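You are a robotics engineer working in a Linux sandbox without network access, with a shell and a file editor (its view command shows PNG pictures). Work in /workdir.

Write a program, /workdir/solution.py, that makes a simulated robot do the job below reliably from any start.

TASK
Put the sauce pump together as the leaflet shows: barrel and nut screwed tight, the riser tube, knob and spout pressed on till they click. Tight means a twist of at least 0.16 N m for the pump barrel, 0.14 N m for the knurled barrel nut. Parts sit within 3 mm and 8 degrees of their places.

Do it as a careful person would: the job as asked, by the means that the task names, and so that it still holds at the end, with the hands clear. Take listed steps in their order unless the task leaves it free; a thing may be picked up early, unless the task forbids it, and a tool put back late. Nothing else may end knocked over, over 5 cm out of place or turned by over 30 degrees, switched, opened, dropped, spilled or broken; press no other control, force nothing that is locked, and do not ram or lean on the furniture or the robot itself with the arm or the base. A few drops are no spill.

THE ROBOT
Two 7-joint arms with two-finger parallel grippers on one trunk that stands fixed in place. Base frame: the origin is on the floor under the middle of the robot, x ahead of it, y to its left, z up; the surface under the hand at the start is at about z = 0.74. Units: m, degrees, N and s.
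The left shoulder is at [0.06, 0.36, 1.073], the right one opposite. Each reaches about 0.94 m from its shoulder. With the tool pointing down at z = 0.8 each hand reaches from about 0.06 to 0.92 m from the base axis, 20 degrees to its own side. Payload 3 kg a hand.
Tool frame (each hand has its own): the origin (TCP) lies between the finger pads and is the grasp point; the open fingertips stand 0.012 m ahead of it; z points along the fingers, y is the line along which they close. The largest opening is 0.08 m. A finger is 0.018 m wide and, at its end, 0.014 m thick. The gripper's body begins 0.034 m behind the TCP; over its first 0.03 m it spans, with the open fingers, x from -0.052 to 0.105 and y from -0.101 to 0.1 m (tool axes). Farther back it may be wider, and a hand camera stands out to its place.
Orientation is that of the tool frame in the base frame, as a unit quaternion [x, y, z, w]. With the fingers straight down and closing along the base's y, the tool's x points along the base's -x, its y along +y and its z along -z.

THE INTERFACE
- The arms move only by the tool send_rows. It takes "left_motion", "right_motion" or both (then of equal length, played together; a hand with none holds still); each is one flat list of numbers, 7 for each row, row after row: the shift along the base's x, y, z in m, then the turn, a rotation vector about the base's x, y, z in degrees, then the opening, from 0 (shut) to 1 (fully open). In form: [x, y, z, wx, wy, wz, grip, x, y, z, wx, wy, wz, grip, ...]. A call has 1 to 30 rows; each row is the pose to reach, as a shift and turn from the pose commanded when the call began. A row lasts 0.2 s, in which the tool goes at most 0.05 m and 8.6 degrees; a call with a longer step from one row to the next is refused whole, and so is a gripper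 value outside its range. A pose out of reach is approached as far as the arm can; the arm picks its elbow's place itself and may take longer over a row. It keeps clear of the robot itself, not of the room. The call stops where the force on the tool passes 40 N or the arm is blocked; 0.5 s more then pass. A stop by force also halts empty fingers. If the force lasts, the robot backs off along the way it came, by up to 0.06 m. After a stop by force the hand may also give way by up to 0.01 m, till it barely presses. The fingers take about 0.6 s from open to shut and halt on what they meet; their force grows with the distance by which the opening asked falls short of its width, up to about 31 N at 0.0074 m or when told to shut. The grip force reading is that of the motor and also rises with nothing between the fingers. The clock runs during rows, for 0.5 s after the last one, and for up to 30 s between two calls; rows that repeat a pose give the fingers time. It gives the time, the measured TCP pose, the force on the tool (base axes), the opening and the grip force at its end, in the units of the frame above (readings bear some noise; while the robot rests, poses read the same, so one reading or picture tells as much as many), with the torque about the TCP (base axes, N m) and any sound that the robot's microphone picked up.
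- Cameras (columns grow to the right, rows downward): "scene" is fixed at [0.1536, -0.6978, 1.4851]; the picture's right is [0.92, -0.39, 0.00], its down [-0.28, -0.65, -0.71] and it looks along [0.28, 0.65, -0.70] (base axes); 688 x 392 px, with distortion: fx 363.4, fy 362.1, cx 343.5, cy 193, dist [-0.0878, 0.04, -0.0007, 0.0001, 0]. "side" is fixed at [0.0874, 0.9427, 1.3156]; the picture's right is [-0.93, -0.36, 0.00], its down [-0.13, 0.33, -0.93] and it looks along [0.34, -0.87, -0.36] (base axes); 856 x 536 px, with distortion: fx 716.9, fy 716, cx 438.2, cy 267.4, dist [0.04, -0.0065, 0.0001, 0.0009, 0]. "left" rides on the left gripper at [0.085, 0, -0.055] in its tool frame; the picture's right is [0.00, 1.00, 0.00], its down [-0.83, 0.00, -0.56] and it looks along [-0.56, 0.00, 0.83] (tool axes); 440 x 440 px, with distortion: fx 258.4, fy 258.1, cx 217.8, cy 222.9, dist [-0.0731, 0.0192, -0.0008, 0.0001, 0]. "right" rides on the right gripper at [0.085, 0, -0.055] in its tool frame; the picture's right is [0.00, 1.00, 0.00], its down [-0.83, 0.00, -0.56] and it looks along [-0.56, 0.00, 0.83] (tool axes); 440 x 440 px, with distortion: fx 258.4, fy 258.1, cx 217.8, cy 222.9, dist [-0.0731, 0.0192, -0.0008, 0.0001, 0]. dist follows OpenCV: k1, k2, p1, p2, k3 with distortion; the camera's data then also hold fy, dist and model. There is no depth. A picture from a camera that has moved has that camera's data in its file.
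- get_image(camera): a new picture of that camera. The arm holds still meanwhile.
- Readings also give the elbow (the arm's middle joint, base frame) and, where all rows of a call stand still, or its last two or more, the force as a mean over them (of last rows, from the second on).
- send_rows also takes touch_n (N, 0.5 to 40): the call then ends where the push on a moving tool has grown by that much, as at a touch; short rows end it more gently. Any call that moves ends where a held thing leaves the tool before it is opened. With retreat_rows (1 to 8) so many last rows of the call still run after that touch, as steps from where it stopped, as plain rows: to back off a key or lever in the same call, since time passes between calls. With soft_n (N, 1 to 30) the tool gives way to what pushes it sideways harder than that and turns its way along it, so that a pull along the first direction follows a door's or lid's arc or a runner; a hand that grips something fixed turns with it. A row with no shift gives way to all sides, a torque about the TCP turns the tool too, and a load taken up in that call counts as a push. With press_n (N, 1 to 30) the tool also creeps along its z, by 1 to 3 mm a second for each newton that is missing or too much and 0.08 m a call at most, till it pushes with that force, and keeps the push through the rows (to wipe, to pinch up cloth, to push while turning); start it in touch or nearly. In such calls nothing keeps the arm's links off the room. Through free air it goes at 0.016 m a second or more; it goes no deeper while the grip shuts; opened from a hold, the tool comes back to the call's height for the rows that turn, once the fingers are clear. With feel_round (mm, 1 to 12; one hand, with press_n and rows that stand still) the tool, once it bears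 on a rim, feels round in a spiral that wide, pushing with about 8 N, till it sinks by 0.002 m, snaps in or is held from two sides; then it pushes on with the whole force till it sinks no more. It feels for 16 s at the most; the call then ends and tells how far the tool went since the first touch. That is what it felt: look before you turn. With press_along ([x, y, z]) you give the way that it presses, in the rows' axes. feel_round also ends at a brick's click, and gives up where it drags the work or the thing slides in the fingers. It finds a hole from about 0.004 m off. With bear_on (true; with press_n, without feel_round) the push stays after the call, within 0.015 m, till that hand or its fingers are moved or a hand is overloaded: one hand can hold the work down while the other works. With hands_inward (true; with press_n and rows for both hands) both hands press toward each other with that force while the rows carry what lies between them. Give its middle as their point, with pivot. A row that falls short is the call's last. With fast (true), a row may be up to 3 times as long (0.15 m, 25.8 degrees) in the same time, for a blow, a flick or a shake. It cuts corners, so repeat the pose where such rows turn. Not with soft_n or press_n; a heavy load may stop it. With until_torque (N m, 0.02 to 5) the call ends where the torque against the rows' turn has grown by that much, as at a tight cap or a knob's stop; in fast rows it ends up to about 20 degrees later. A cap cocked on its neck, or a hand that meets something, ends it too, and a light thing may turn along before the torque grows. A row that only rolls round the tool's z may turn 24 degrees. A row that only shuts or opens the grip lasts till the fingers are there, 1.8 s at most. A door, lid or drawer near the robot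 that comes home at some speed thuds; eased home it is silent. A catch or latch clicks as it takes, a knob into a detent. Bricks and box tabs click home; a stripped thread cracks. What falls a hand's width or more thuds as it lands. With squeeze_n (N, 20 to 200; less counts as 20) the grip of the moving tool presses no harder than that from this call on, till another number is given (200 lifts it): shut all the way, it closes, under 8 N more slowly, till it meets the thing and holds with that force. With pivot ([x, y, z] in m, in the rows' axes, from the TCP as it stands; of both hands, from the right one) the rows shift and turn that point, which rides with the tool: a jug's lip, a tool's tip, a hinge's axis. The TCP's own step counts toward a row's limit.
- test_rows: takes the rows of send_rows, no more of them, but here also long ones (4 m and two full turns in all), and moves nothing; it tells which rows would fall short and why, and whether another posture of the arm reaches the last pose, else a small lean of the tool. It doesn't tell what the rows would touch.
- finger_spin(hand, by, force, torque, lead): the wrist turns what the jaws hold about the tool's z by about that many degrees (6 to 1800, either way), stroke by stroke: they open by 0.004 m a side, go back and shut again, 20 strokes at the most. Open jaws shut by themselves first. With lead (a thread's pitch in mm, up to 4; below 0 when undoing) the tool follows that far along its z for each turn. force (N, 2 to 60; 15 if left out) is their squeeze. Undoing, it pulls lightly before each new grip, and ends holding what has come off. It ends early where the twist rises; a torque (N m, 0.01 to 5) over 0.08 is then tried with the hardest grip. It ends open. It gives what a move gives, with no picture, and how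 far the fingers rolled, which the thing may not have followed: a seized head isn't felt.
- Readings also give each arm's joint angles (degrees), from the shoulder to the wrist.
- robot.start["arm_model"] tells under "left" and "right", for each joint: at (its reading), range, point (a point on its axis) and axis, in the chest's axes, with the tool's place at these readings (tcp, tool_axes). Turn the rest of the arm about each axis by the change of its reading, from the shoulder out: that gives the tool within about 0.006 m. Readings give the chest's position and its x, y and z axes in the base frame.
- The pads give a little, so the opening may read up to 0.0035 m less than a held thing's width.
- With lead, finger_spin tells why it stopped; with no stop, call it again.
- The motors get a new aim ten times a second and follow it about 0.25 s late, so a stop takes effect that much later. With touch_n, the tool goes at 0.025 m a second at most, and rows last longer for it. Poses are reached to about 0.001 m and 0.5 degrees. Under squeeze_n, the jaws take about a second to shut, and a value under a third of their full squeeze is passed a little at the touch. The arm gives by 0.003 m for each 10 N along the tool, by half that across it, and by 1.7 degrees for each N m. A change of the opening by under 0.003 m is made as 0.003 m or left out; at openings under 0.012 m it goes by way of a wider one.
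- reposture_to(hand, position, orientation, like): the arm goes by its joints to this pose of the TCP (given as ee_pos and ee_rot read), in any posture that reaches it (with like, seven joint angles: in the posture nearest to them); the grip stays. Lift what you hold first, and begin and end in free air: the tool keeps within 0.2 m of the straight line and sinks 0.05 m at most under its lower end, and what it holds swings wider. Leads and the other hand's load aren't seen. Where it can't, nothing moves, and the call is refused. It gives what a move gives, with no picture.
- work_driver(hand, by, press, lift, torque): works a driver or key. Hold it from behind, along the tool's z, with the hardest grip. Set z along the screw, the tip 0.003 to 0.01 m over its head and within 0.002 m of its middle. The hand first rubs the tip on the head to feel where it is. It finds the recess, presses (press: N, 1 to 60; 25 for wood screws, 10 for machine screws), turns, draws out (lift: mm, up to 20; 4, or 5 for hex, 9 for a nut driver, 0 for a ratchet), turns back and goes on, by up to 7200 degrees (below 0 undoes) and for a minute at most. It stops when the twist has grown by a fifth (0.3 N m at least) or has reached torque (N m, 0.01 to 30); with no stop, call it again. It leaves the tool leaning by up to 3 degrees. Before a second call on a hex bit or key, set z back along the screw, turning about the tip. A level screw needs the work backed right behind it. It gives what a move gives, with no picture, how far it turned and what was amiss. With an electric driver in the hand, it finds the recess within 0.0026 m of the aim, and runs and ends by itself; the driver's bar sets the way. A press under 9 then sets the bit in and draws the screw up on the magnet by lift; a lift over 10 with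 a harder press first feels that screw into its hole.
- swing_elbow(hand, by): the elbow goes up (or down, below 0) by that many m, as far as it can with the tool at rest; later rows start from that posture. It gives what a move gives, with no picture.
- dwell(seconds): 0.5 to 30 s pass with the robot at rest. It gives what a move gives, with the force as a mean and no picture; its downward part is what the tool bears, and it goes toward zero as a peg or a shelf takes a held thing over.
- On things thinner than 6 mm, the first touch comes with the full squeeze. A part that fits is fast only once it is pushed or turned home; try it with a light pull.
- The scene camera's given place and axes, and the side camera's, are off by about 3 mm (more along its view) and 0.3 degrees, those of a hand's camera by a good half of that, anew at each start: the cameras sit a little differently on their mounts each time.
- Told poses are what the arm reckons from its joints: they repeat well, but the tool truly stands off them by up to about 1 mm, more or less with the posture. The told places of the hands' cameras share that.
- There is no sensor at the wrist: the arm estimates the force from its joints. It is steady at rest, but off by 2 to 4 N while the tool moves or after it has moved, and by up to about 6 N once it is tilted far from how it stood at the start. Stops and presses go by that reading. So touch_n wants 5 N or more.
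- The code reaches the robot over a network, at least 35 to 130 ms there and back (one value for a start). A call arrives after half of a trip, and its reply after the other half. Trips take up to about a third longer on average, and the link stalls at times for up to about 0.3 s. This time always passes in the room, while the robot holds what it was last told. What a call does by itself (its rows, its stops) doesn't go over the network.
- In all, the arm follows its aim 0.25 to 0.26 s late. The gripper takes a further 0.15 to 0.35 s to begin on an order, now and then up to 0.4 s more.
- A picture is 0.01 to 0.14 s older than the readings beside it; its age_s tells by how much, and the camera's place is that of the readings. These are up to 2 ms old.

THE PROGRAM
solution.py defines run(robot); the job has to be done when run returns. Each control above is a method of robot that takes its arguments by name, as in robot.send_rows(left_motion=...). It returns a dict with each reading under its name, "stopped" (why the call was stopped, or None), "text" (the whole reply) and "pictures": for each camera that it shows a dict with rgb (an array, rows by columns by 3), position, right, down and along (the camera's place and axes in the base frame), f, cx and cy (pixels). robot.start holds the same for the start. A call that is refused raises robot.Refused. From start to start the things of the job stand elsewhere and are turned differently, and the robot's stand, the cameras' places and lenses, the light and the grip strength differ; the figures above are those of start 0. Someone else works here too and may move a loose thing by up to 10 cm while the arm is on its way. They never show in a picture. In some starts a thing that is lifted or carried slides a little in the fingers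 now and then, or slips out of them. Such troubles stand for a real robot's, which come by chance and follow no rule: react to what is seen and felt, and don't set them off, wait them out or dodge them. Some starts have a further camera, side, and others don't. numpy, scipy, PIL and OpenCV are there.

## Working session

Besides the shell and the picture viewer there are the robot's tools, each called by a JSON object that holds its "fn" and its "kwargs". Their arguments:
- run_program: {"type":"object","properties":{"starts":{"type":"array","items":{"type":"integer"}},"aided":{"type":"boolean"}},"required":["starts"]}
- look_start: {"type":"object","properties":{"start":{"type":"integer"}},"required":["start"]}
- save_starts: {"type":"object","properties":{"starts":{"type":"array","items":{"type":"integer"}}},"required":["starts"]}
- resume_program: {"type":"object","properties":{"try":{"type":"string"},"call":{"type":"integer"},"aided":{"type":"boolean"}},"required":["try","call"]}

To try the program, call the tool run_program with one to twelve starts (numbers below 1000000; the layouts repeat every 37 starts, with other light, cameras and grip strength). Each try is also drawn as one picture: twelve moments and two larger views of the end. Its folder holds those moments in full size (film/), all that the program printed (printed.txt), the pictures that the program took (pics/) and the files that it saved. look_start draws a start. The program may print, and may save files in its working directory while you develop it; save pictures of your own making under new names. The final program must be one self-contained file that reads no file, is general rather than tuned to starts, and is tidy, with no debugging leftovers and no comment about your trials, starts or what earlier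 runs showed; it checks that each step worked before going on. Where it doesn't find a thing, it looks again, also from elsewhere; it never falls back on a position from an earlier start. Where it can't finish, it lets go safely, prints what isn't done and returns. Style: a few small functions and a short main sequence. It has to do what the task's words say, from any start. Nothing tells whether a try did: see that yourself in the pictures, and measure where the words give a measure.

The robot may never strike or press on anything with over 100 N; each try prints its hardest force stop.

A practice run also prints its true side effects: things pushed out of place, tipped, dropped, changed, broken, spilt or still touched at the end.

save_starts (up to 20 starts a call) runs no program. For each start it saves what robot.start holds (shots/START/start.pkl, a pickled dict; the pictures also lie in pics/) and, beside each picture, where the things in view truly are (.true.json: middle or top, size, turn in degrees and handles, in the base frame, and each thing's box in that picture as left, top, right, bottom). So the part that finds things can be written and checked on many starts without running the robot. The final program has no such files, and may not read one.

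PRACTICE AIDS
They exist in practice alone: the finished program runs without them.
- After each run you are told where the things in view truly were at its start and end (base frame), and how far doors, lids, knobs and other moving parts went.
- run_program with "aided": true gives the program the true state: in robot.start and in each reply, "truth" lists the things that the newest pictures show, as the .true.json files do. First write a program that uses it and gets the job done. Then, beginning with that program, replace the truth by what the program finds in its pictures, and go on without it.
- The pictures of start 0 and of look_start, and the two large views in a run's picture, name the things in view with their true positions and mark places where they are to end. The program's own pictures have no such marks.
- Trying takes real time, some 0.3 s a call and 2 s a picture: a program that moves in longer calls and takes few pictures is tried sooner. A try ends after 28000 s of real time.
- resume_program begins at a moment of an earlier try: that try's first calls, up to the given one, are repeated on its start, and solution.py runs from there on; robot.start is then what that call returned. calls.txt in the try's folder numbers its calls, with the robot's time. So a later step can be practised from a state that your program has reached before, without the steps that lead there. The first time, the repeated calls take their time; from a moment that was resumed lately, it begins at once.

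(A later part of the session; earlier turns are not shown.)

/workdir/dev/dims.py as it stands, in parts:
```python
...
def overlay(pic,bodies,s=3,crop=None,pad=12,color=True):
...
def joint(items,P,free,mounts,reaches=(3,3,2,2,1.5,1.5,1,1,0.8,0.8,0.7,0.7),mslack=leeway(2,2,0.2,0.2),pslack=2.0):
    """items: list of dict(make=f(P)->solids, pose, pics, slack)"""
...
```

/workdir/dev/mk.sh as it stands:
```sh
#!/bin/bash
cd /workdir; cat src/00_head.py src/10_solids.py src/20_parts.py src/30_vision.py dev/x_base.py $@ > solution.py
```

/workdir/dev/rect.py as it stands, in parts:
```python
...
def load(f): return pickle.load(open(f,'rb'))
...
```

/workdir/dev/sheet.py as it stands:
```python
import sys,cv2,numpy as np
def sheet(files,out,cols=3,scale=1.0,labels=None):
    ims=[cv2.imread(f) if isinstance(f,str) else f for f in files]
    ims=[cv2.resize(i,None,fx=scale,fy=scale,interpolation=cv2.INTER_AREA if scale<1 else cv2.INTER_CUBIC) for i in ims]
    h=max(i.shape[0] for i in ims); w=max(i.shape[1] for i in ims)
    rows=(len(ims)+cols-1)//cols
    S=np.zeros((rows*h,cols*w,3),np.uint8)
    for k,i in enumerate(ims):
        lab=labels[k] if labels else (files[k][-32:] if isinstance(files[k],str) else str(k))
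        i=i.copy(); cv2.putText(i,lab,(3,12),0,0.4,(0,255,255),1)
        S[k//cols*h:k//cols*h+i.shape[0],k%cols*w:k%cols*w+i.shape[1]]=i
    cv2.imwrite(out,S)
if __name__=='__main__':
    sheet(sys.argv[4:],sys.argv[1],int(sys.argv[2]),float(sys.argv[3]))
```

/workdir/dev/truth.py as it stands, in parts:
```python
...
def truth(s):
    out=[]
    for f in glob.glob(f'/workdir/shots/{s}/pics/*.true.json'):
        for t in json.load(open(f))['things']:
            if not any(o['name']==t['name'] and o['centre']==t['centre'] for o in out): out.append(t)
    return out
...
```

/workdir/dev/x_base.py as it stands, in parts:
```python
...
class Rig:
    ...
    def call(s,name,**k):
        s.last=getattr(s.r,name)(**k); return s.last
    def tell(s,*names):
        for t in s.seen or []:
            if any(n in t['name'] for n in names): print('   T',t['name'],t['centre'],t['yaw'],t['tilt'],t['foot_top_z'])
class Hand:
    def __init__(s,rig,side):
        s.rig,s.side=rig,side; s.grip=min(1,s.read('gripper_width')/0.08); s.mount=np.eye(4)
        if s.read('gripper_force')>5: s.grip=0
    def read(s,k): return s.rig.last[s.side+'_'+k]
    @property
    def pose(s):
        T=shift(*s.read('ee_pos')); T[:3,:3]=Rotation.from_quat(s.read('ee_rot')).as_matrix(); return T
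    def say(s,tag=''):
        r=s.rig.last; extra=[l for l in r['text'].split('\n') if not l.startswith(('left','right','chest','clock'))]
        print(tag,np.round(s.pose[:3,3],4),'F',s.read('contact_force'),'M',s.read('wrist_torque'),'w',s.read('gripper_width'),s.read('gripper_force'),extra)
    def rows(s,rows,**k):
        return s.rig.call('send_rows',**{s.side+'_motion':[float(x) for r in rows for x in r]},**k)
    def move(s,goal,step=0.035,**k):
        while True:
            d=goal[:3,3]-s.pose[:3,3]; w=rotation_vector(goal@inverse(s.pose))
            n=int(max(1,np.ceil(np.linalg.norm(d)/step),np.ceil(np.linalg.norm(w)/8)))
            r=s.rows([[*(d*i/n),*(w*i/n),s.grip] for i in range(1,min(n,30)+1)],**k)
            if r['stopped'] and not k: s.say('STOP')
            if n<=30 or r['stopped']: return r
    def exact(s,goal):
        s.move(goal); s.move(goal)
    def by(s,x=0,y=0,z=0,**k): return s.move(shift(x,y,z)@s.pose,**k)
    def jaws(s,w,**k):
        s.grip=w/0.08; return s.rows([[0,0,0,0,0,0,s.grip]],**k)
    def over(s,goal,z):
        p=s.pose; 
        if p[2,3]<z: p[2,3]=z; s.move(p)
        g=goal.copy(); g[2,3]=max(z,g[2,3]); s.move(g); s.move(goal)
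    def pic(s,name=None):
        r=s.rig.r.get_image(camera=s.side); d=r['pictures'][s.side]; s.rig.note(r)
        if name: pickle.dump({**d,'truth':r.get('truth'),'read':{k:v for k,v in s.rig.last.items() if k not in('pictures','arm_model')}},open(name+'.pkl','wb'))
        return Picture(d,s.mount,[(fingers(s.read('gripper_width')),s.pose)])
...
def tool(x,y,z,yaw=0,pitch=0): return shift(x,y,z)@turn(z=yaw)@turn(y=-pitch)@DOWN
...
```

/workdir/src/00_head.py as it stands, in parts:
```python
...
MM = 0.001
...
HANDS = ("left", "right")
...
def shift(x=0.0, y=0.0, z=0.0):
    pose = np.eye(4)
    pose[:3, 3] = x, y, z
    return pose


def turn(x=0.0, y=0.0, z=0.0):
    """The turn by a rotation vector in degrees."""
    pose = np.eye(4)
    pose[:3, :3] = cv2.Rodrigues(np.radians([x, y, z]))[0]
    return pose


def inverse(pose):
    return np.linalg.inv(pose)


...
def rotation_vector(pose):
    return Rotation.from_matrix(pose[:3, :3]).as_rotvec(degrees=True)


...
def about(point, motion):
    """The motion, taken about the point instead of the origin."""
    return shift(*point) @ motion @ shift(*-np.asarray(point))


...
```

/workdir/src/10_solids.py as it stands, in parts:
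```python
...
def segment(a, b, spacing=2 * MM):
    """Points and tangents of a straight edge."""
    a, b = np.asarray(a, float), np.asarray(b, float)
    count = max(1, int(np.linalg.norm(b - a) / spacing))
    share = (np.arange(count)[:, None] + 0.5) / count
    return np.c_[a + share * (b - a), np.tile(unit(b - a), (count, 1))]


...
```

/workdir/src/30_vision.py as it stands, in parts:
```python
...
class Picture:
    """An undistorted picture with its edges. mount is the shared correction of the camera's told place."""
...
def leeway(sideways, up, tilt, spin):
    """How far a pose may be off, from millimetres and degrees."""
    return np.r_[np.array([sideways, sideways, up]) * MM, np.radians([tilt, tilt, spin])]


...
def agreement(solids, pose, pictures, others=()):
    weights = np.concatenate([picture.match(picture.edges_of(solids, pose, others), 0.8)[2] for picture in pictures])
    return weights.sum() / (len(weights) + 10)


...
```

View /tmp/a.png

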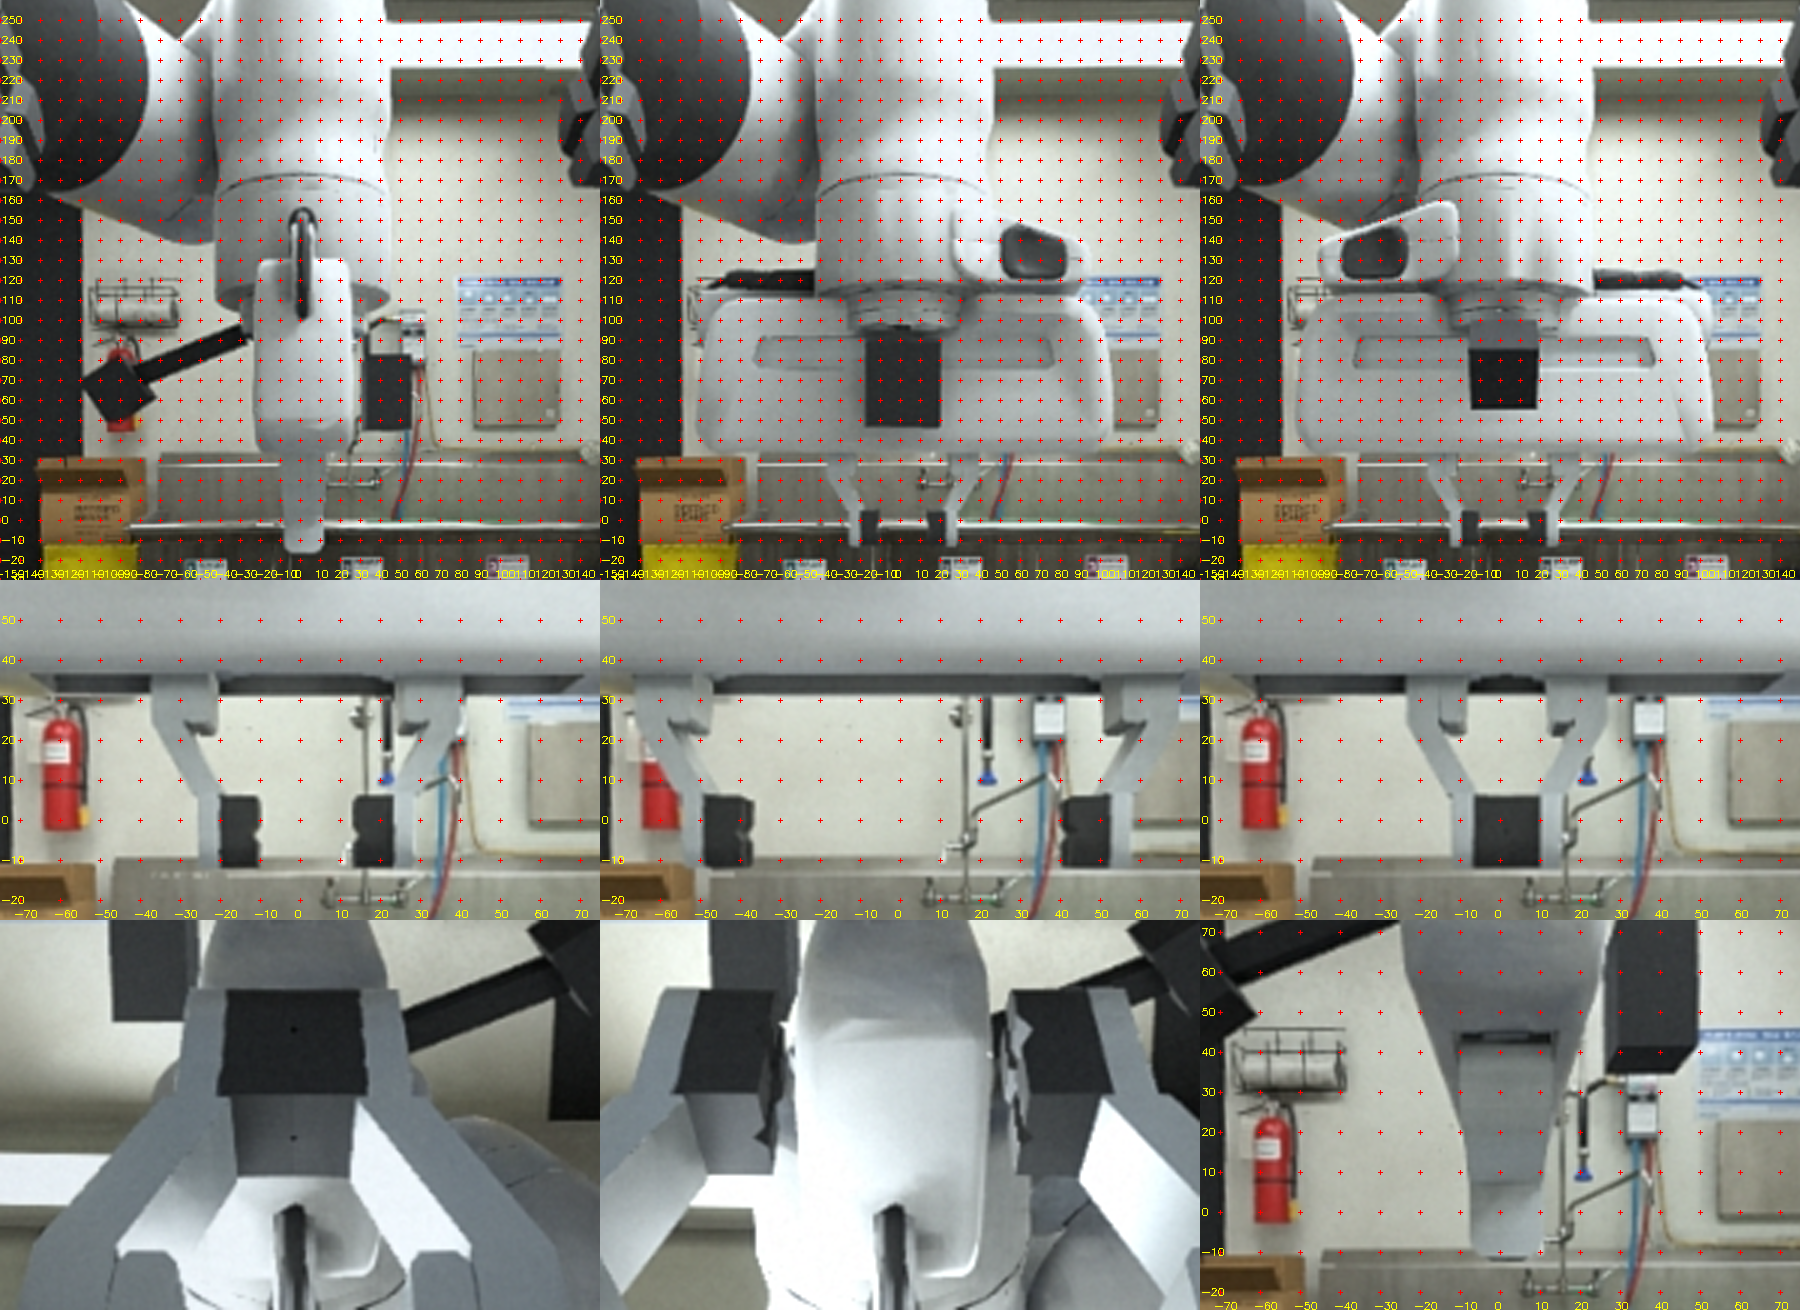

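```bash
cd /workdir; ls runs/007_start0/pics | grep left.png | tr '\n' ' '; sed -n 38,56p runs/007_start0/calls.txt | tr '\n' ';'; cat > dev/x3.py <<'E'
def run(robot):
    g=Rig(robot); L,R=g.hands['left'],g.hands['right']
    L.mount[:3,3]=np.array([2.0,0.2,0.2])*MM; R.mount[:3,3]=np.array([0.45,0.6,-0.8])*MM
    L.say('start')
    L.grip=0.055/0.08; p=np.array([0.4452,0.1342,0.761+0.012-0.001])
    L.over(tool(*p+[0,0,0.02]),0.93); L.exact(tool(*p)); L.pic('s0')
    for w in (0.041,0.038,0.035,0.032):
        L.jaws(w); L.say(f'w{w}'); L.pic(f's{w}'); g.tell('seal')
    for i in range(3):
        L.by(z=0.004); L.say('up'); L.pic(f'u{i}'); g.tell('seal')
    L.by(z=0.05); L.say('up'); L.pic(f'u4'); g.tell('seal')
E
dev/mk.sh dev/x3.py
```

```text
000_left.png 005_left.png 010_left.png 015_left.png 020_left.png 025_left.png 029_left.png 033_left.png 039_left.png 044_left.png 047_left.png 053_left.png 057_left.png 063_left.png 070_left.png 074_left.png 079_left.png 083_left.png 088_left.png 094_left.png 099_left.png 102_left.png 105_left.png 108_left.png 111_left.png 114_left.png 38 42.6 s send_rows;39 43.5 s send_rows;40 43.6 s get_image;41 45.2 s send_rows;42 48.5 s send_rows;43 50.8 s send_rows;44 50.9 s get_image;45 52.3 s send_rows;46 53.1 s send_rows;47 54.4 s send_rows;48 54.5 s get_image;49 55.5 s send_rows;50 56.3 s send_rows;51 58.1 s send_rows;52 59.1 s send_rows;53 59.2 s get_image;54 60.6 s send_rows;55 62.7 s send_rows;56 64.1 s send_rows;
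```

{"fn": "resume_program", "kwargs": {"try": "runs/007_start0", "call": 43, "aided": true}}

```text
start 0: the program ran to its end; ended at 65 s after 22 calls; force stops 0; side effects: none; picture: runs/009_start0/film.png
truly, at the start (base frame, m): valve block middle [0.467, -0.165, 0.764], turned -89.0 degrees; large valve ball middle [0.44, 0.065, 0.771], turned -90.0 degrees; small valve ball middle [0.44, -0.005, 0.767], turned -90.0 degrees; barrel seal middle [0.445, 0.133, 0.764], turned -90.0 degrees; pump lid middle [0.655, -0.375, 0.772], turned -90.0 degrees; return spring middle [0.492, 0.026, 0.78], turned 85.0 degrees; plunger middle [0.372, 0.082, 0.794], turned -152.0 degrees; portion collar middle [0.564, -0.378, 0.759], turned 162.0 degrees; portion collar middle [0.424, -0.362, 0.759], turned 162.0 degrees; pump barrel middle [0.655, 0.125, 0.798], turned -90.0 degrees; riser tube middle [0.655, 0.015, 0.821], turned -90.0 degrees; knurled barrel nut middle [0.545, -0.31, 0.762], turned -90.0 degrees; plunger knob middle [0.45, -0.31, 0.765], turned -90.0 degrees; sauce spout middle [0.422, -0.422, 0.761], turned -169.0 degrees; barrel board middle [0.555, 0.065, 0.757], turned -90.0 degrees; lid board middle [0.555, -0.375, 0.752], turned -90.0 degrees
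truly, at the end (base frame, m): valve block middle [0.467, -0.165, 0.764], turned -89.0 degrees; large valve ball middle [0.466, -0.141, 0.757], turned -90.0 degrees; small valve ball middle [0.468, -0.207, 0.76], turned -90.0 degrees; barrel seal middle [0.445, 0.134, 0.765], turned -90.0 degrees; pump lid middle [0.655, -0.375, 0.772], turned -90.0 degrees; return spring middle [0.491, 0.029, 0.78], turned 85.0 degrees; plunger middle [0.372, 0.082, 0.794], turned -152.0 degrees; portion collar middle [0.564, -0.378, 0.759], turned 162.0 degrees; portion collar middle [0.424, -0.362, 0.759], turned 162.0 degrees; pump barrel middle [0.655, 0.126, 0.798], turned -90.0 degrees; riser tube middle [0.654, 0.016, 0.821], turned -90.0 degrees; knurled barrel nut middle [0.545, -0.31, 0.762], turned -90.0 degrees; plunger knob middle [0.45, -0.31, 0.765], turned -90.0 degrees; sauce spout middle [0.422, -0.422, 0.761], turned -169.0 degrees; barrel board middle [0.555, 0.067, 0.757], turned -90.0 degrees; lid board middle [0.555, -0.375, 0.752], turned -90.0 degrees
start [0.4673 0.1331 0.8423] F [0.6, -0.1, -0.7] M [0.07, 0.23, 0.08] w 0.0224 0.0 []
w0.041 [0.4451 0.1341 0.7719] F [1.1, -0.4, -1.3] M [0.1, 0.19, 0.05] w 0.0412 0.1 []
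   T barrel seal [0.445, 0.134, 0.764] -90.0 0 [0.761, 0.767]
w0.038 [0.4453 0.1341 0.7722] F [1.7, 0.4, 0.0] M [0.07, 0.3, 0.06] w 0.0378 0.3 []
   T barrel seal [0.445, 0.134, 0.764] -90.0 0 [0.761, 0.767]
w0.035 [0.4453 0.1339 0.7723] F [2.0, -0.1, -0.9] M [0.11, 0.32, 0.09] w 0.0372 18.9 []
   T barrel seal [0.445, 0.133, 0.765] -90.0 2 [0.761, 0.769]
w0.032 [0.4453 0.1339 0.7723] F [2.2, -0.3, -0.6] M [0.08, 0.3, 0.09] w 0.0372 18.4 []
   T barrel seal [0.445, 0.133, 0.765] -90.0 3 [0.761, 0.769]
up [0.4451 0.134  0.7746] F [-1.9, -0.6, 2.0] M [-0.16, 0.22, -0.09] w 0.034 8.4 []
   T barrel seal [0.445, 0.133, 0.766] -91.0 3 [0.762, 0.77]
STOP [0.4454 0.1344 0.7799] F [2.8, 0.0, 0.0] M [0.07, 0.24, 0.04] w 0.0316 0.9 ['stopped in row 1 (left hand): the held thing left the tool; the commanded pose is now the measured one']
up [0.4454 0.1344 0.7799] F [2.8, 0.0, 0.0] M [0.07, 0.24, 0.04] w 0.0316 0.9 ['stopped in row 1 (left hand): the held thing left the tool; the commanded pose is now the measured one']
   T barrel seal [0.445, 0.134, 0.767] -90.0 1 [0.764, 0.77]
up [0.4451 0.1344 0.7836] F [3.1, -0.4, -0.8] M [0.06, 0.24, 0.04] w 0.0312 0.1 []
   T barrel seal [0.445, 0.134, 0.766] -90.0 5 [0.761, 0.77]
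up [0.4453 0.1345 0.8336] F [1.4, -0.1, -2.0] M [0.13, 0.16, 0.06] w 0.0312 0.1 []
   T barrel seal [0.445, 0.134, 0.765] -90.0 5 [0.76, 0.769]
```

```bash
cd /workdir; cat > dev/pc.py <<'E'
import pickle,sys,cv2,glob
sys.path.insert(0,'/workdir/dev')
from sheet import sheet
# pc.py cols scale x0 x1 y0 y1 names...
D=sorted(glob.glob('/workdir/runs/*'))[-1]
cols,scale=int(sys.argv[1]),float(sys.argv[2]); x0,x1,y0,y1=map(int,sys.argv[3:7])
ims=[cv2.cvtColor(pickle.load(open(f'{D}/{n}.pkl','rb'))['rgb'],cv2.COLOR_RGB2BGR)[y0:y1,x0:x1] for n in sys.argv[7:]]
sheet(ims,'/tmp/a.png',cols,scale,sys.argv[7:])
E
python3 dev/pc.py 4 2 120 320 230 370 s0 s0.038 s0.035 s0.032 u0 u1 u2 u4
```

```text
(no output)
```

View /tmp/a.png

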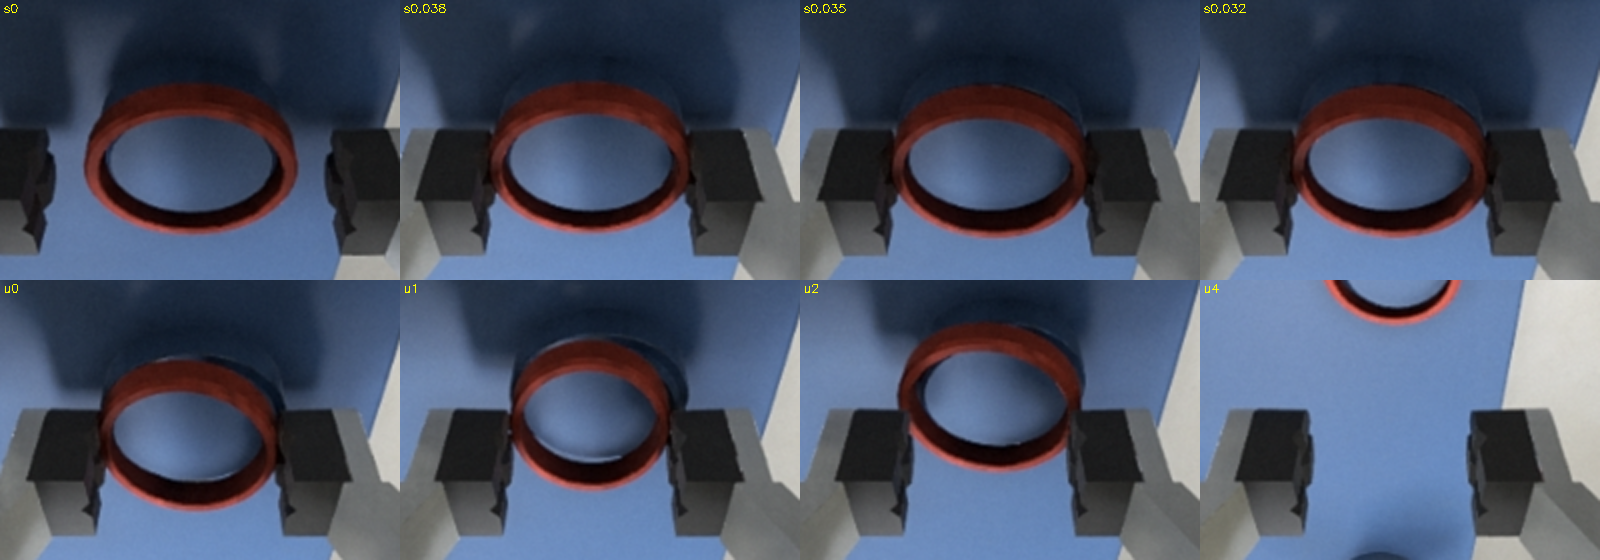

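```bash
cd /workdir; cat > dev/x3.py <<'E'
def run(robot):
    g=Rig(robot); L,R=g.hands['left'],g.hands['right']
    L.grip=0.055/0.08; p=np.array([0.4452,0.1335,0.7732])
    L.over(tool(*p+[0,0,0.02]),0.93)
    for k,w in enumerate((0.039,0.038,0.037)):
        L.exact(tool(*p)); L.jaws(w); L.say(f'w{w}'); L.pic(f's{k}'); g.tell('seal')
        L.by(z=0.008,step=0.001); L.say('up'); L.pic(f'u{k}'); g.tell('seal')
        L.by(z=0.05); L.say('up'); L.pic(f'v{k}'); g.tell('seal')
        L.move(tool(*p+[0,0,0.004])); L.exact(tool(*p)); L.jaws(0.05); L.pic(f'w{k}');  g.tell('seal')
E
dev/mk.sh dev/x3.py
```

```text
(no output)
```

{"fn": "resume_program", "kwargs": {"try": "runs/007_start0", "call": 43, "aided": true}}

```text
start 0: the program ran to its end; ended at 87 s after 42 calls; force stops 1, the hardest at 40 N; side effects: none; picture: runs/010_start0/film.png
truly, at the start (base frame, m): valve block middle [0.467, -0.165, 0.764], turned -89.0 degrees; large valve ball middle [0.44, 0.065, 0.771], turned -90.0 degrees; small valve ball middle [0.44, -0.005, 0.767], turned -90.0 degrees; barrel seal middle [0.445, 0.133, 0.764], turned -90.0 degrees; pump lid middle [0.655, -0.375, 0.772], turned -90.0 degrees; return spring middle [0.492, 0.026, 0.78], turned 85.0 degrees; plunger middle [0.372, 0.082, 0.794], turned -152.0 degrees; portion collar middle [0.564, -0.378, 0.759], turned 162.0 degrees; portion collar middle [0.424, -0.362, 0.759], turned 162.0 degrees; pump barrel middle [0.655, 0.125, 0.798], turned -90.0 degrees; riser tube middle [0.655, 0.015, 0.821], turned -90.0 degrees; knurled barrel nut middle [0.545, -0.31, 0.762], turned -90.0 degrees; plunger knob middle [0.45, -0.31, 0.765], turned -90.0 degrees; sauce spout middle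 [0.422, -0.422, 0.761], turned -169.0 degrees; barrel board middle [0.555, 0.065, 0.757], turned -90.0 degrees; lid board middle [0.555, -0.375, 0.752], turned -90.0 degrees
truly, at the end (base frame, m): valve block middle [0.467, -0.165, 0.764], turned -89.0 degrees; barrel seal middle [0.446, 0.137, 0.763], turned -92.0 degrees; pump lid middle [0.655, -0.375, 0.772], turned -90.0 degrees; return spring middle [0.493, 0.024, 0.78], turned 86.0 degrees; plunger middle [0.372, 0.082, 0.794], turned -152.0 degrees; portion collar middle [0.564, -0.378, 0.759], turned 162.0 degrees; portion collar middle [0.424, -0.362, 0.759], turned 162.0 degrees; pump barrel middle [0.656, 0.124, 0.798], turned -90.0 degrees; riser tube middle [0.656, 0.014, 0.821], turned -90.0 degrees; knurled barrel nut middle [0.545, -0.31, 0.762], turned -90.0 degrees; plunger knob middle [0.45, -0.31, 0.765], turned -90.0 degrees; sauce spout middle [0.422, -0.422, 0.761], turned -169.0 degrees; barrel board middle [0.556, 0.064, 0.757], turned -90.0 degrees; lid board middle [0.555, -0.375, 0.752], turned -90.0 degrees
w0.039 [0.4457 0.1339 0.7743] F [0.7, -0.2, 0.4] M [0.16, 0.14, -0.04] w 0.0392 0.7 []
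   T barrel seal [0.445, 0.133, 0.764] -90.0 0 [0.761, 0.767]
up [0.4455 0.1341 0.7818] F [0.7, 0.4, -0.8] M [-0.02, 0.15, 0.07] w 0.039 0.1 []
   T barrel seal [0.445, 0.133, 0.764] -89.0 0 [0.761, 0.767]
up [0.4453 0.134  0.8319] F [1.6, -0.9, -0.6] M [0.17, 0.19, -0.02] w 0.039 0.1 []
   T barrel seal [0.445, 0.133, 0.764] -89.0 0 [0.761, 0.767]
STOP [0.4447 0.1334 0.7791] F [2.8, -0.1, 0.9] M [0.08, 0.26, 0.1] w 0.0392 0.1 ['stops so far: 1, the hardest at 40 N', 'stopped in row 2 (left hand): the force on the tool passed its limit at 40 N (the readings are from after the stop); the commanded pose is now the measured one']
   T barrel seal [0.446, 0.135, 0.764] -90.0 19 [0.753, 0.775]
w0.038 [0.4453 0.1327 0.7739] F [2.1, 0.0, 0.7] M [-0.03, 0.28, 0.06] w 0.0378 0.7 ['stops so far: 1, the hardest at 40 N']
   T barrel seal [0.446, 0.136, 0.764] -92.0 24 [0.752, 0.775]
up [0.4448 0.1332 0.7816] F [1.8, -0.8, -0.4] M [0.08, 0.36, 0.12] w 0.0376 0.0 ['stops so far: 1, the hardest at 40 N']
   T barrel seal [0.446, 0.136, 0.764] -92.0 24 [0.752, 0.775]
up [0.4446 0.1334 0.8315] F [1.7, 0.4, -0.4] M [0.04, 0.15, -0.06] w 0.0376 0.1 ['stops so far: 1, the hardest at 40 N']
   T barrel seal [0.446, 0.136, 0.764] -92.0 24 [0.752, 0.775]
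   T barrel seal [0.446, 0.136, 0.764] -92.0 24 [0.752, 0.775]
w0.037 [0.4444 0.1333 0.7734] F [-1.2, -1.4, -0.2] M [0.18, -0.05, 0.0] w 0.0368 0.6 ['stops so far: 1, the hardest at 40 N']
   T barrel seal [0.446, 0.137, 0.764] -92.0 24 [0.752, 0.775]
up [0.4449 0.1333 0.7816] F [1.1, 0.1, -0.4] M [0.09, 0.2, 0.01] w 0.0368 0.1 ['stops so far: 1, the hardest at 40 N']
   T barrel seal [0.446, 0.137, 0.763] -92.0 23 [0.752, 0.774]
up [0.4446 0.1333 0.832 ] F [0.6, -0.2, -0.8] M [0.08, 0.11, 0.03] w 0.0368 0.0 ['stops so far: 1, the hardest at 40 N']
   T barrel seal [0.446, 0.137, 0.763] -92.0 23 [0.752, 0.774]
   T barrel seal [0.446, 0.137, 0.763] -92.0 23 [0.752, 0.774]
```

```bash
cd /workdir; python3 dev/pc.py 4 2 120 320 230 370 {s,u,v,w}0 {s,u,v,w}1 {s,u,v,w}2
```

```text
(no output)
```

View /tmp/a.png

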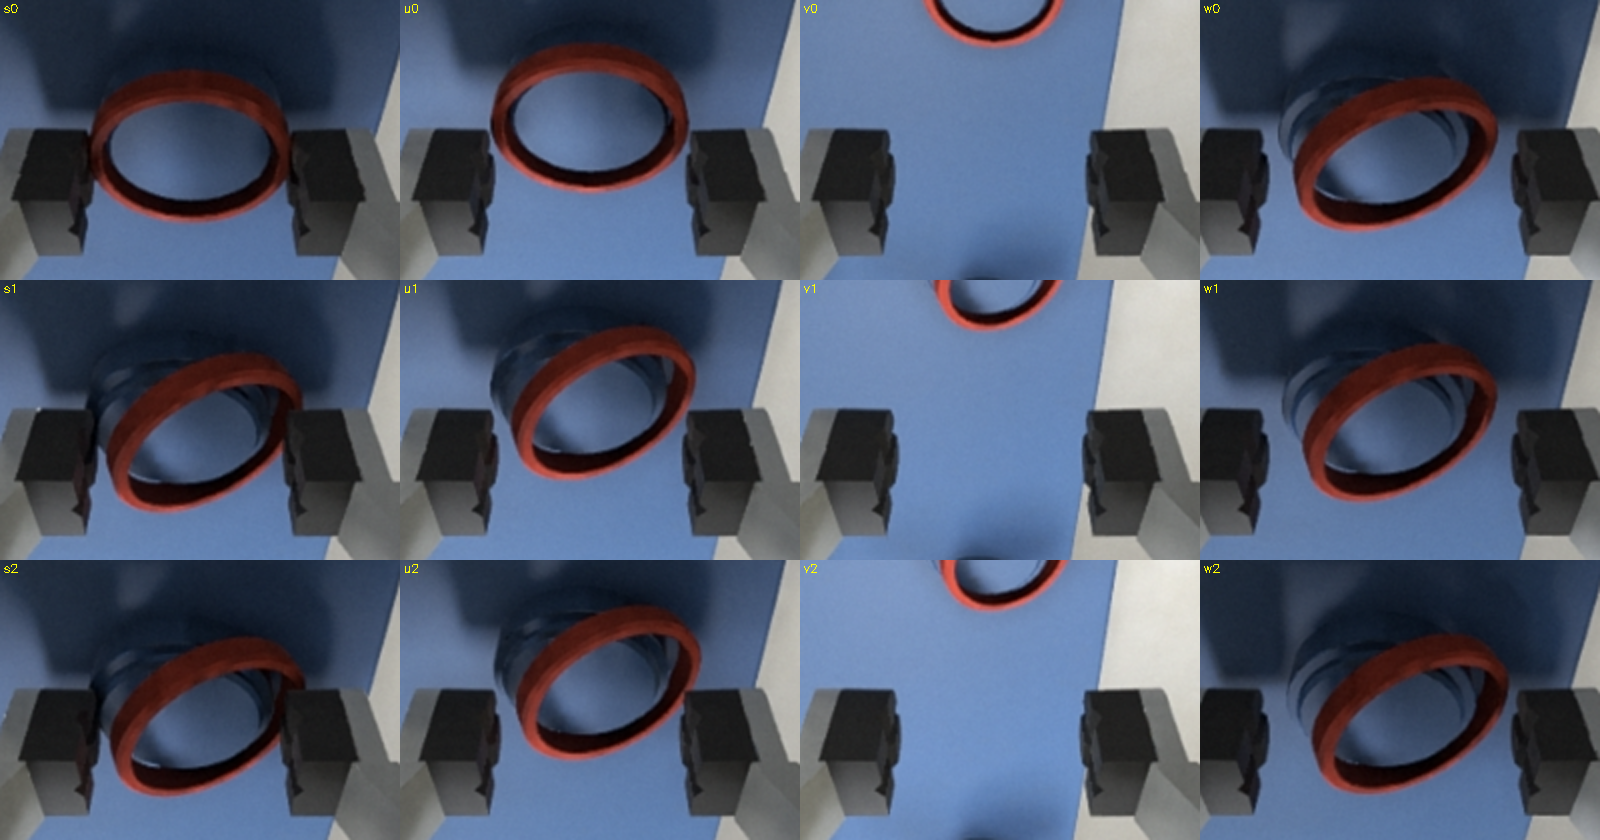

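```bash
cd /workdir; python3 - <<'E'
s=open('dev/x_base.py').read()
s=s.replace("        if s.read('gripper_force')>5: s.grip=0\n","        if s.read('gripper_force')>5: s.grip=0\n        s.aim=s.pose\n")
a=s.index("    def move("); b=s.index("    def jaws(")
s=s[:a]+'''    def move(s,goal,step=0.035,**k):
        while True:
            d=goal[:3,3]-s.aim[:3,3]; w=rotation_vector(goal@inverse(s.aim))
            n=int(max(1,np.ceil(np.linalg.norm(d)/step),np.ceil(np.linalg.norm(w)/8))); m=min(n,30)
            r=s.rows([[*(d*i/n),*(w*i/n),s.grip] for i in range(1,m+1)],**k)
            s.aim=s.pose if r['stopped'] or 'press_n' in k else shift(*d*m/n)@about(s.aim[:3,3],turn(*w*m/n))@s.aim
            if r['stopped'] and not k: s.say('STOP')
            if n<=30 or r['stopped']: return r
    def exact(s,goal):
        s.move(goal,step=0.008); s.rig.call('dwell',seconds=0.5)
        e=goal@inverse(s.pose); err=goal[:3,3]-s.pose[:3,3]
        if np.linalg.norm(err)>0.0004: print('  err',np.round(err*1000,1),np.round(rotation_vector(e),2)); s.aim=s.pose; s.move(goal)
    def by(s,x=0,y=0,z=0,**k): return s.move(shift(x,y,z)@s.aim,**k)
'''+s[b:]
s=s.replace("p=s.pose; \n","p=s.aim.copy()\n")
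open('dev/x_base.py','w').write(s)
E
cat > dev/x3.py <<'E'
def run(robot):
    g=Rig(robot); L,R=g.hands['left'],g.hands['right']
    L.grip=0.055/0.08; p=np.array([0.4452,0.1333,0.7730])
    L.over(tool(*p+[0,0,0.02]),0.93)
    def trial(k,q,w0,w):
        L.move(tool(*q+[0,0,0.02])); L.jaws(w0); L.exact(tool(*q)); L.pic(f'r{k}'); L.jaws(w); L.say(f'w{w}'); L.pic(f's{k}'); g.tell('seal')
        L.by(z=0.008,step=0.001); L.say('up'); L.pic(f'u{k}'); g.tell('seal')
        L.by(z=0.03); L.pic(f'v{k}'); g.tell('seal')
        if g.truth['barrel seal']['centre'][2]>0.78: L.exact(tool(*q)); L.jaws(w0); L.pic();  g.tell('seal')
        L.move(tool(*q+[0,0,0.02]))
    trial(0,p,0.05,0.0378)
    trial(1,p+[0,0.018,0.004],0.012,0.0)
    trial(2,p+[0,0,0.004],0.0,0.007)
E
dev/mk.sh dev/x3.py
```

```text
(no output)
```

{"fn": "resume_program", "kwargs": {"try": "runs/007_start0", "call": 43, "aided": true}}

```text
start 0: the program ran to its end; ended at 100 s after 50 calls; force stops 0; side effects: none; picture: runs/011_start0/film.png
truly, at the start (base frame, m): valve block middle [0.467, -0.165, 0.764], turned -89.0 degrees; large valve ball middle [0.44, 0.065, 0.771], turned -90.0 degrees; small valve ball middle [0.44, -0.005, 0.767], turned -90.0 degrees; barrel seal middle [0.445, 0.133, 0.764], turned -90.0 degrees; pump lid middle [0.655, -0.375, 0.772], turned -90.0 degrees; return spring middle [0.492, 0.026, 0.78], turned 85.0 degrees; plunger middle [0.372, 0.082, 0.794], turned -152.0 degrees; portion collar middle [0.564, -0.378, 0.759], turned 162.0 degrees; portion collar middle [0.424, -0.362, 0.759], turned 162.0 degrees; pump barrel middle [0.655, 0.125, 0.798], turned -90.0 degrees; riser tube middle [0.655, 0.015, 0.821], turned -90.0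 degrees; knurled barrel nut middle [0.545, -0.31, 0.762], turned -90.0 degrees; plunger knob middle [0.45, -0.31, 0.765], turned -90.0 degrees; sauce spout middle [0.422, -0.422, 0.761], turned -169.0 degrees; barrel board middle [0.555, 0.065, 0.757], turned -90.0 degrees; lid board middle [0.555, -0.375, 0.752], turned -90.0 degrees
truly, at the end (base frame, m): valve block middle [0.467, -0.165, 0.764], turned -89.0 degrees; barrel seal middle [0.445, 0.133, 0.764], turned -91.0 degrees; pump lid middle [0.655, -0.375, 0.772], turned -90.0 degrees; return spring middle [0.492, 0.026, 0.78], turned 85.0 degrees; plunger middle [0.372, 0.082, 0.794], turned -152.0 degrees; portion collar middle [0.564, -0.378, 0.759], turned 162.0 degrees; portion collar middle [0.424, -0.362, 0.759], turned 162.0 degrees; pump barrel middle [0.655, 0.125, 0.798], turned -90.0 degrees; riser tube middle [0.655, 0.015, 0.821], turned -90.0 degrees; knurled barrel nut middle [0.545, -0.31, 0.762], turned -90.0 degrees; plunger knob middle [0.45, -0.31, 0.765], turned -90.0 degrees; sauce spout middle [0.422, -0.422, 0.761], turned -169.0 degrees; barrel board middle [0.555, 0.065, 0.757], turned -90.0 degrees; lid board middle [0.555, -0.375, 0.752], turned -90.0 degrees
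w0.0378 [0.4454 0.1338 0.7733] F [0.9, 2.4, 0.7] M [0.22, 0.2, 0.07] w 0.0376 1.5 []
   T barrel seal [0.445, 0.133, 0.765] -91.0 2 [0.761, 0.768]
up [0.4448 0.1331 0.7808] F [0.8, -0.2, -1.1] M [0.12, 0.21, -0.07] w 0.0372 0.0 []
   T barrel seal [0.445, 0.132, 0.764] -89.0 0 [0.761, 0.767]
   T barrel seal [0.445, 0.132, 0.764] -89.0 0 [0.761, 0.767]
  err [0.5 0.8 0.2] [-0.11  0.11 -0.  ]
w0.0 [0.4451 0.1512 0.777 ] F [0.6, 0.2, 0.8] M [0.09, 0.12, 0.14] w 0.0038 31.0 []
   T barrel seal [0.445, 0.133, 0.766] -91.0 5 [0.761, 0.772]
up [0.4452 0.1514 0.785 ] F [1.9, -0.4, -0.1] M [0.11, 0.22, 0.07] w 0.0038 30.6 []
   T barrel seal [0.446, 0.133, 0.774] -91.0 5 [0.769, 0.78]
   T barrel seal [0.445, 0.133, 0.804] -91.0 5 [0.799, 0.81]
   T barrel seal [0.445, 0.133, 0.764] -91.0 0 [0.761, 0.767]
  err [ 0.1 -0.5  0. ] [-0.11  0.11 -0.  ]
w0.007 [0.4457 0.1335 0.777 ] F [0.0, -0.1, 0.4] M [-0.06, 0.03, 0.09] w 0.0024 0.1 []
   T barrel seal [0.445, 0.133, 0.765] -91.0 0 [0.762, 0.768]
up [0.4455 0.1333 0.7849] F [0.5, 0.4, 0.1] M [-0.02, 0.1, -0.08] w 0.0024 0.0 []
   T barrel seal [0.445, 0.133, 0.773] -91.0 0 [0.77, 0.776]
   T barrel seal [0.444, 0.134, 0.802] -91.0 0 [0.799, 0.806]
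  err [-0.2  0.  -0.4] [ 0.46 -0.11  0.  ]
   T barrel seal [0.445, 0.133, 0.764] -91.0 0 [0.761, 0.767]
```

```bash
cd /workdir; python3 dev/pc.py 4 2 120 320 230 370 {r,s,u,v}0 {r,s,u,v}1 {r,s,u,v}2
```

```text
(no output)
```

View /tmp/a.png

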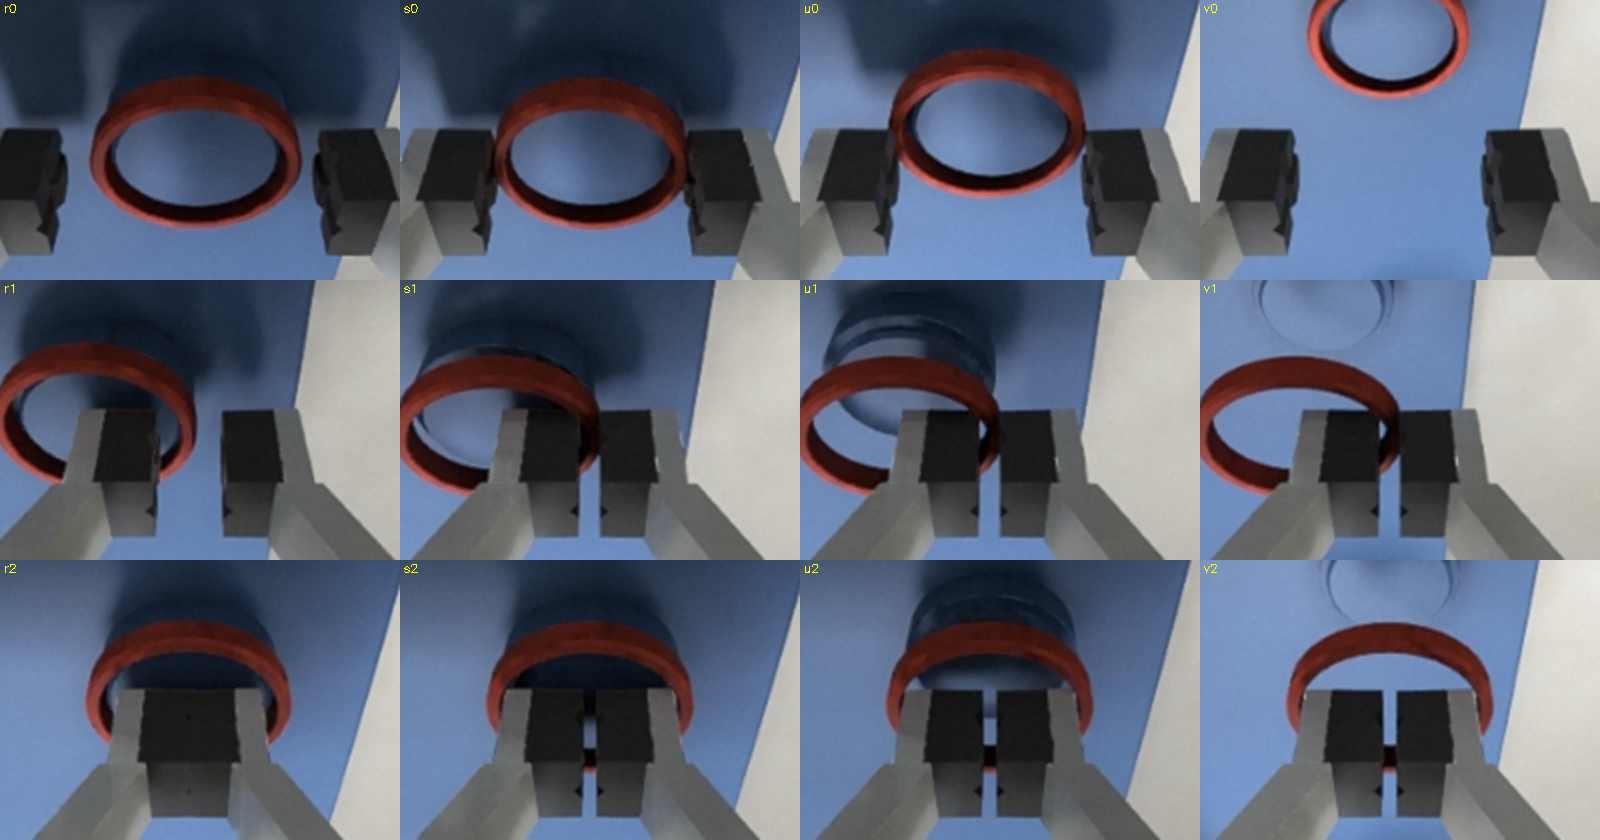

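```bash
cd /workdir; cat > dev/d2.py <<'E'
exec(open('/workdir/dev/dims.py').read())
class Wire(Solid):
    def __init__(s,lines):
        s.edges=np.vstack([segment(np.array(a)*MM,np.array(b)*MM,MM) for a,b in lines]); s.low,s.high=s.edges[:,:3].min(0),s.edges[:,:3].max(0)
    def hides(s,start,way,reach): return np.zeros(len(start),bool)
def FW(P,w):
    out=[]
    for sg in (1,-1):
        p=lambda x,y,z:(x,sg*(w/2+y),z)
        x,t,b,m,o,xb=P['x'],P['t'],P['b'],P['m'],P['o'],P['xb']
        out.append(Wire([(p(x,2,t),p(x,12.3,t)),(p(x,2,b),p(x,7.5,b)),(p(x,m,b+1.3),p(x,m,b+16.6)),(p(x,o,b+1.3),p(x,o,b+15.6)),(p(xb,2,b),p(xb,7.5,b)),
          (p(-7.6,P['m2'],b),p(7.7,P['m2'],b)),(p(x,P['i'],b+1.3),p(x,P['i'],b+6.6)),(p(x,P['i'],b+11.3),p(x,P['i'],b+16.6))]))
    return out
P=dict(x=8.75,t=11.7,b=-6,m=8.5,o=13.5,xb=-8.75,m2=8.5,i=0.5)
def startpics(s,M):
    d=pickle.load(open(f'/workdir/shots/{s}/start.pkl','rb')); out=[]
    for h in HANDS:
        T=shift(*d[h+'_ee_pos']); T[:3,:3]=Rotation.from_quat(d[h+'_ee_rot']).as_matrix()
        p=Picture(d['pictures'][h],M.setdefault((s,h),np.eye(4))); p.tool=T; p.w=d[h+'_gripper_width']*1000; out.append(p)
    return out
if __name__=='__main__':
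    M={}; pics=[p for s in range(30) for p in startpics(s,M)]
    rel=np.array([(inverse(p.tool)@p.told)[:3,3] for p in pics]); print(rel.mean(0),rel.std(0), np.std([p.w for p in pics]))
    items=[dict(make=lambda P:FW(P,80),pose=p.tool,pics=[p],slack=leeway(1.7,1.7,0.15,0.15)) for p in pics]
    joint(items,P,[],{},reaches=(5,4,4,3,3,2,2))
    P=joint(items,P,list(P),{},pslack=0.7)
    off=np.array([(inverse(p.tool)@i['pose'])[:3,3] for p,i in zip(pics,items)])*1000; print(off.mean(0),off.std(0))
    print(np.round([agreement(FW(P,80),i['pose'],i['pics']) for i in items],2))
    ims=[]
    for i in items[:12:2]:
        im=overlay(i['pics'][0],[(FW(P,80),i['pose'])],4)[275*4:375*4]; ims.append(np.hstack([im[:,50*4:130*4],im[:,305*4:385*4]]))
    sheet(ims,'/tmp/a.png',3,1)
E
python3 dev/d2.py
```

```text
[ 8.50565171e-02  4.65775918e-05 -5.49311178e-02] [0.00114009 0.00104306 0.00058886] 0.07063206700138952

x=8.42(0.33) t=9.81(0.31) b=-5.19(0.26) m=9.07(0.21) o=13.93(0.23) xb=-9.16(0.40) m2=8.19(0.21) i=-0.30(0.17)
[-0.12040777  0.20144746  0.16824011] [1.35506822 1.06229363 1.66835257]
[0.47 0.78 0.7  0.42 0.74 0.46 0.76 0.79 0.73 0.42 0.8  0.8  0.74 0.72
 0.73 0.47 0.43 0.48 0.28 0.74 0.72 0.77 0.66 0.29 0.71 0.49 0.72 0.76
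 0.71 0.77 0.3  0.77 0.77 0.25 0.71 0.26 0.77 0.39 0.48 0.82 0.69 0.29
 0.42 0.33 0.46 0.47 0.47 0.78 0.42 0.47 0.16 0.81 0.46 0.76 0.73 0.44
 0.68 0.77 0.65 0.45]
```

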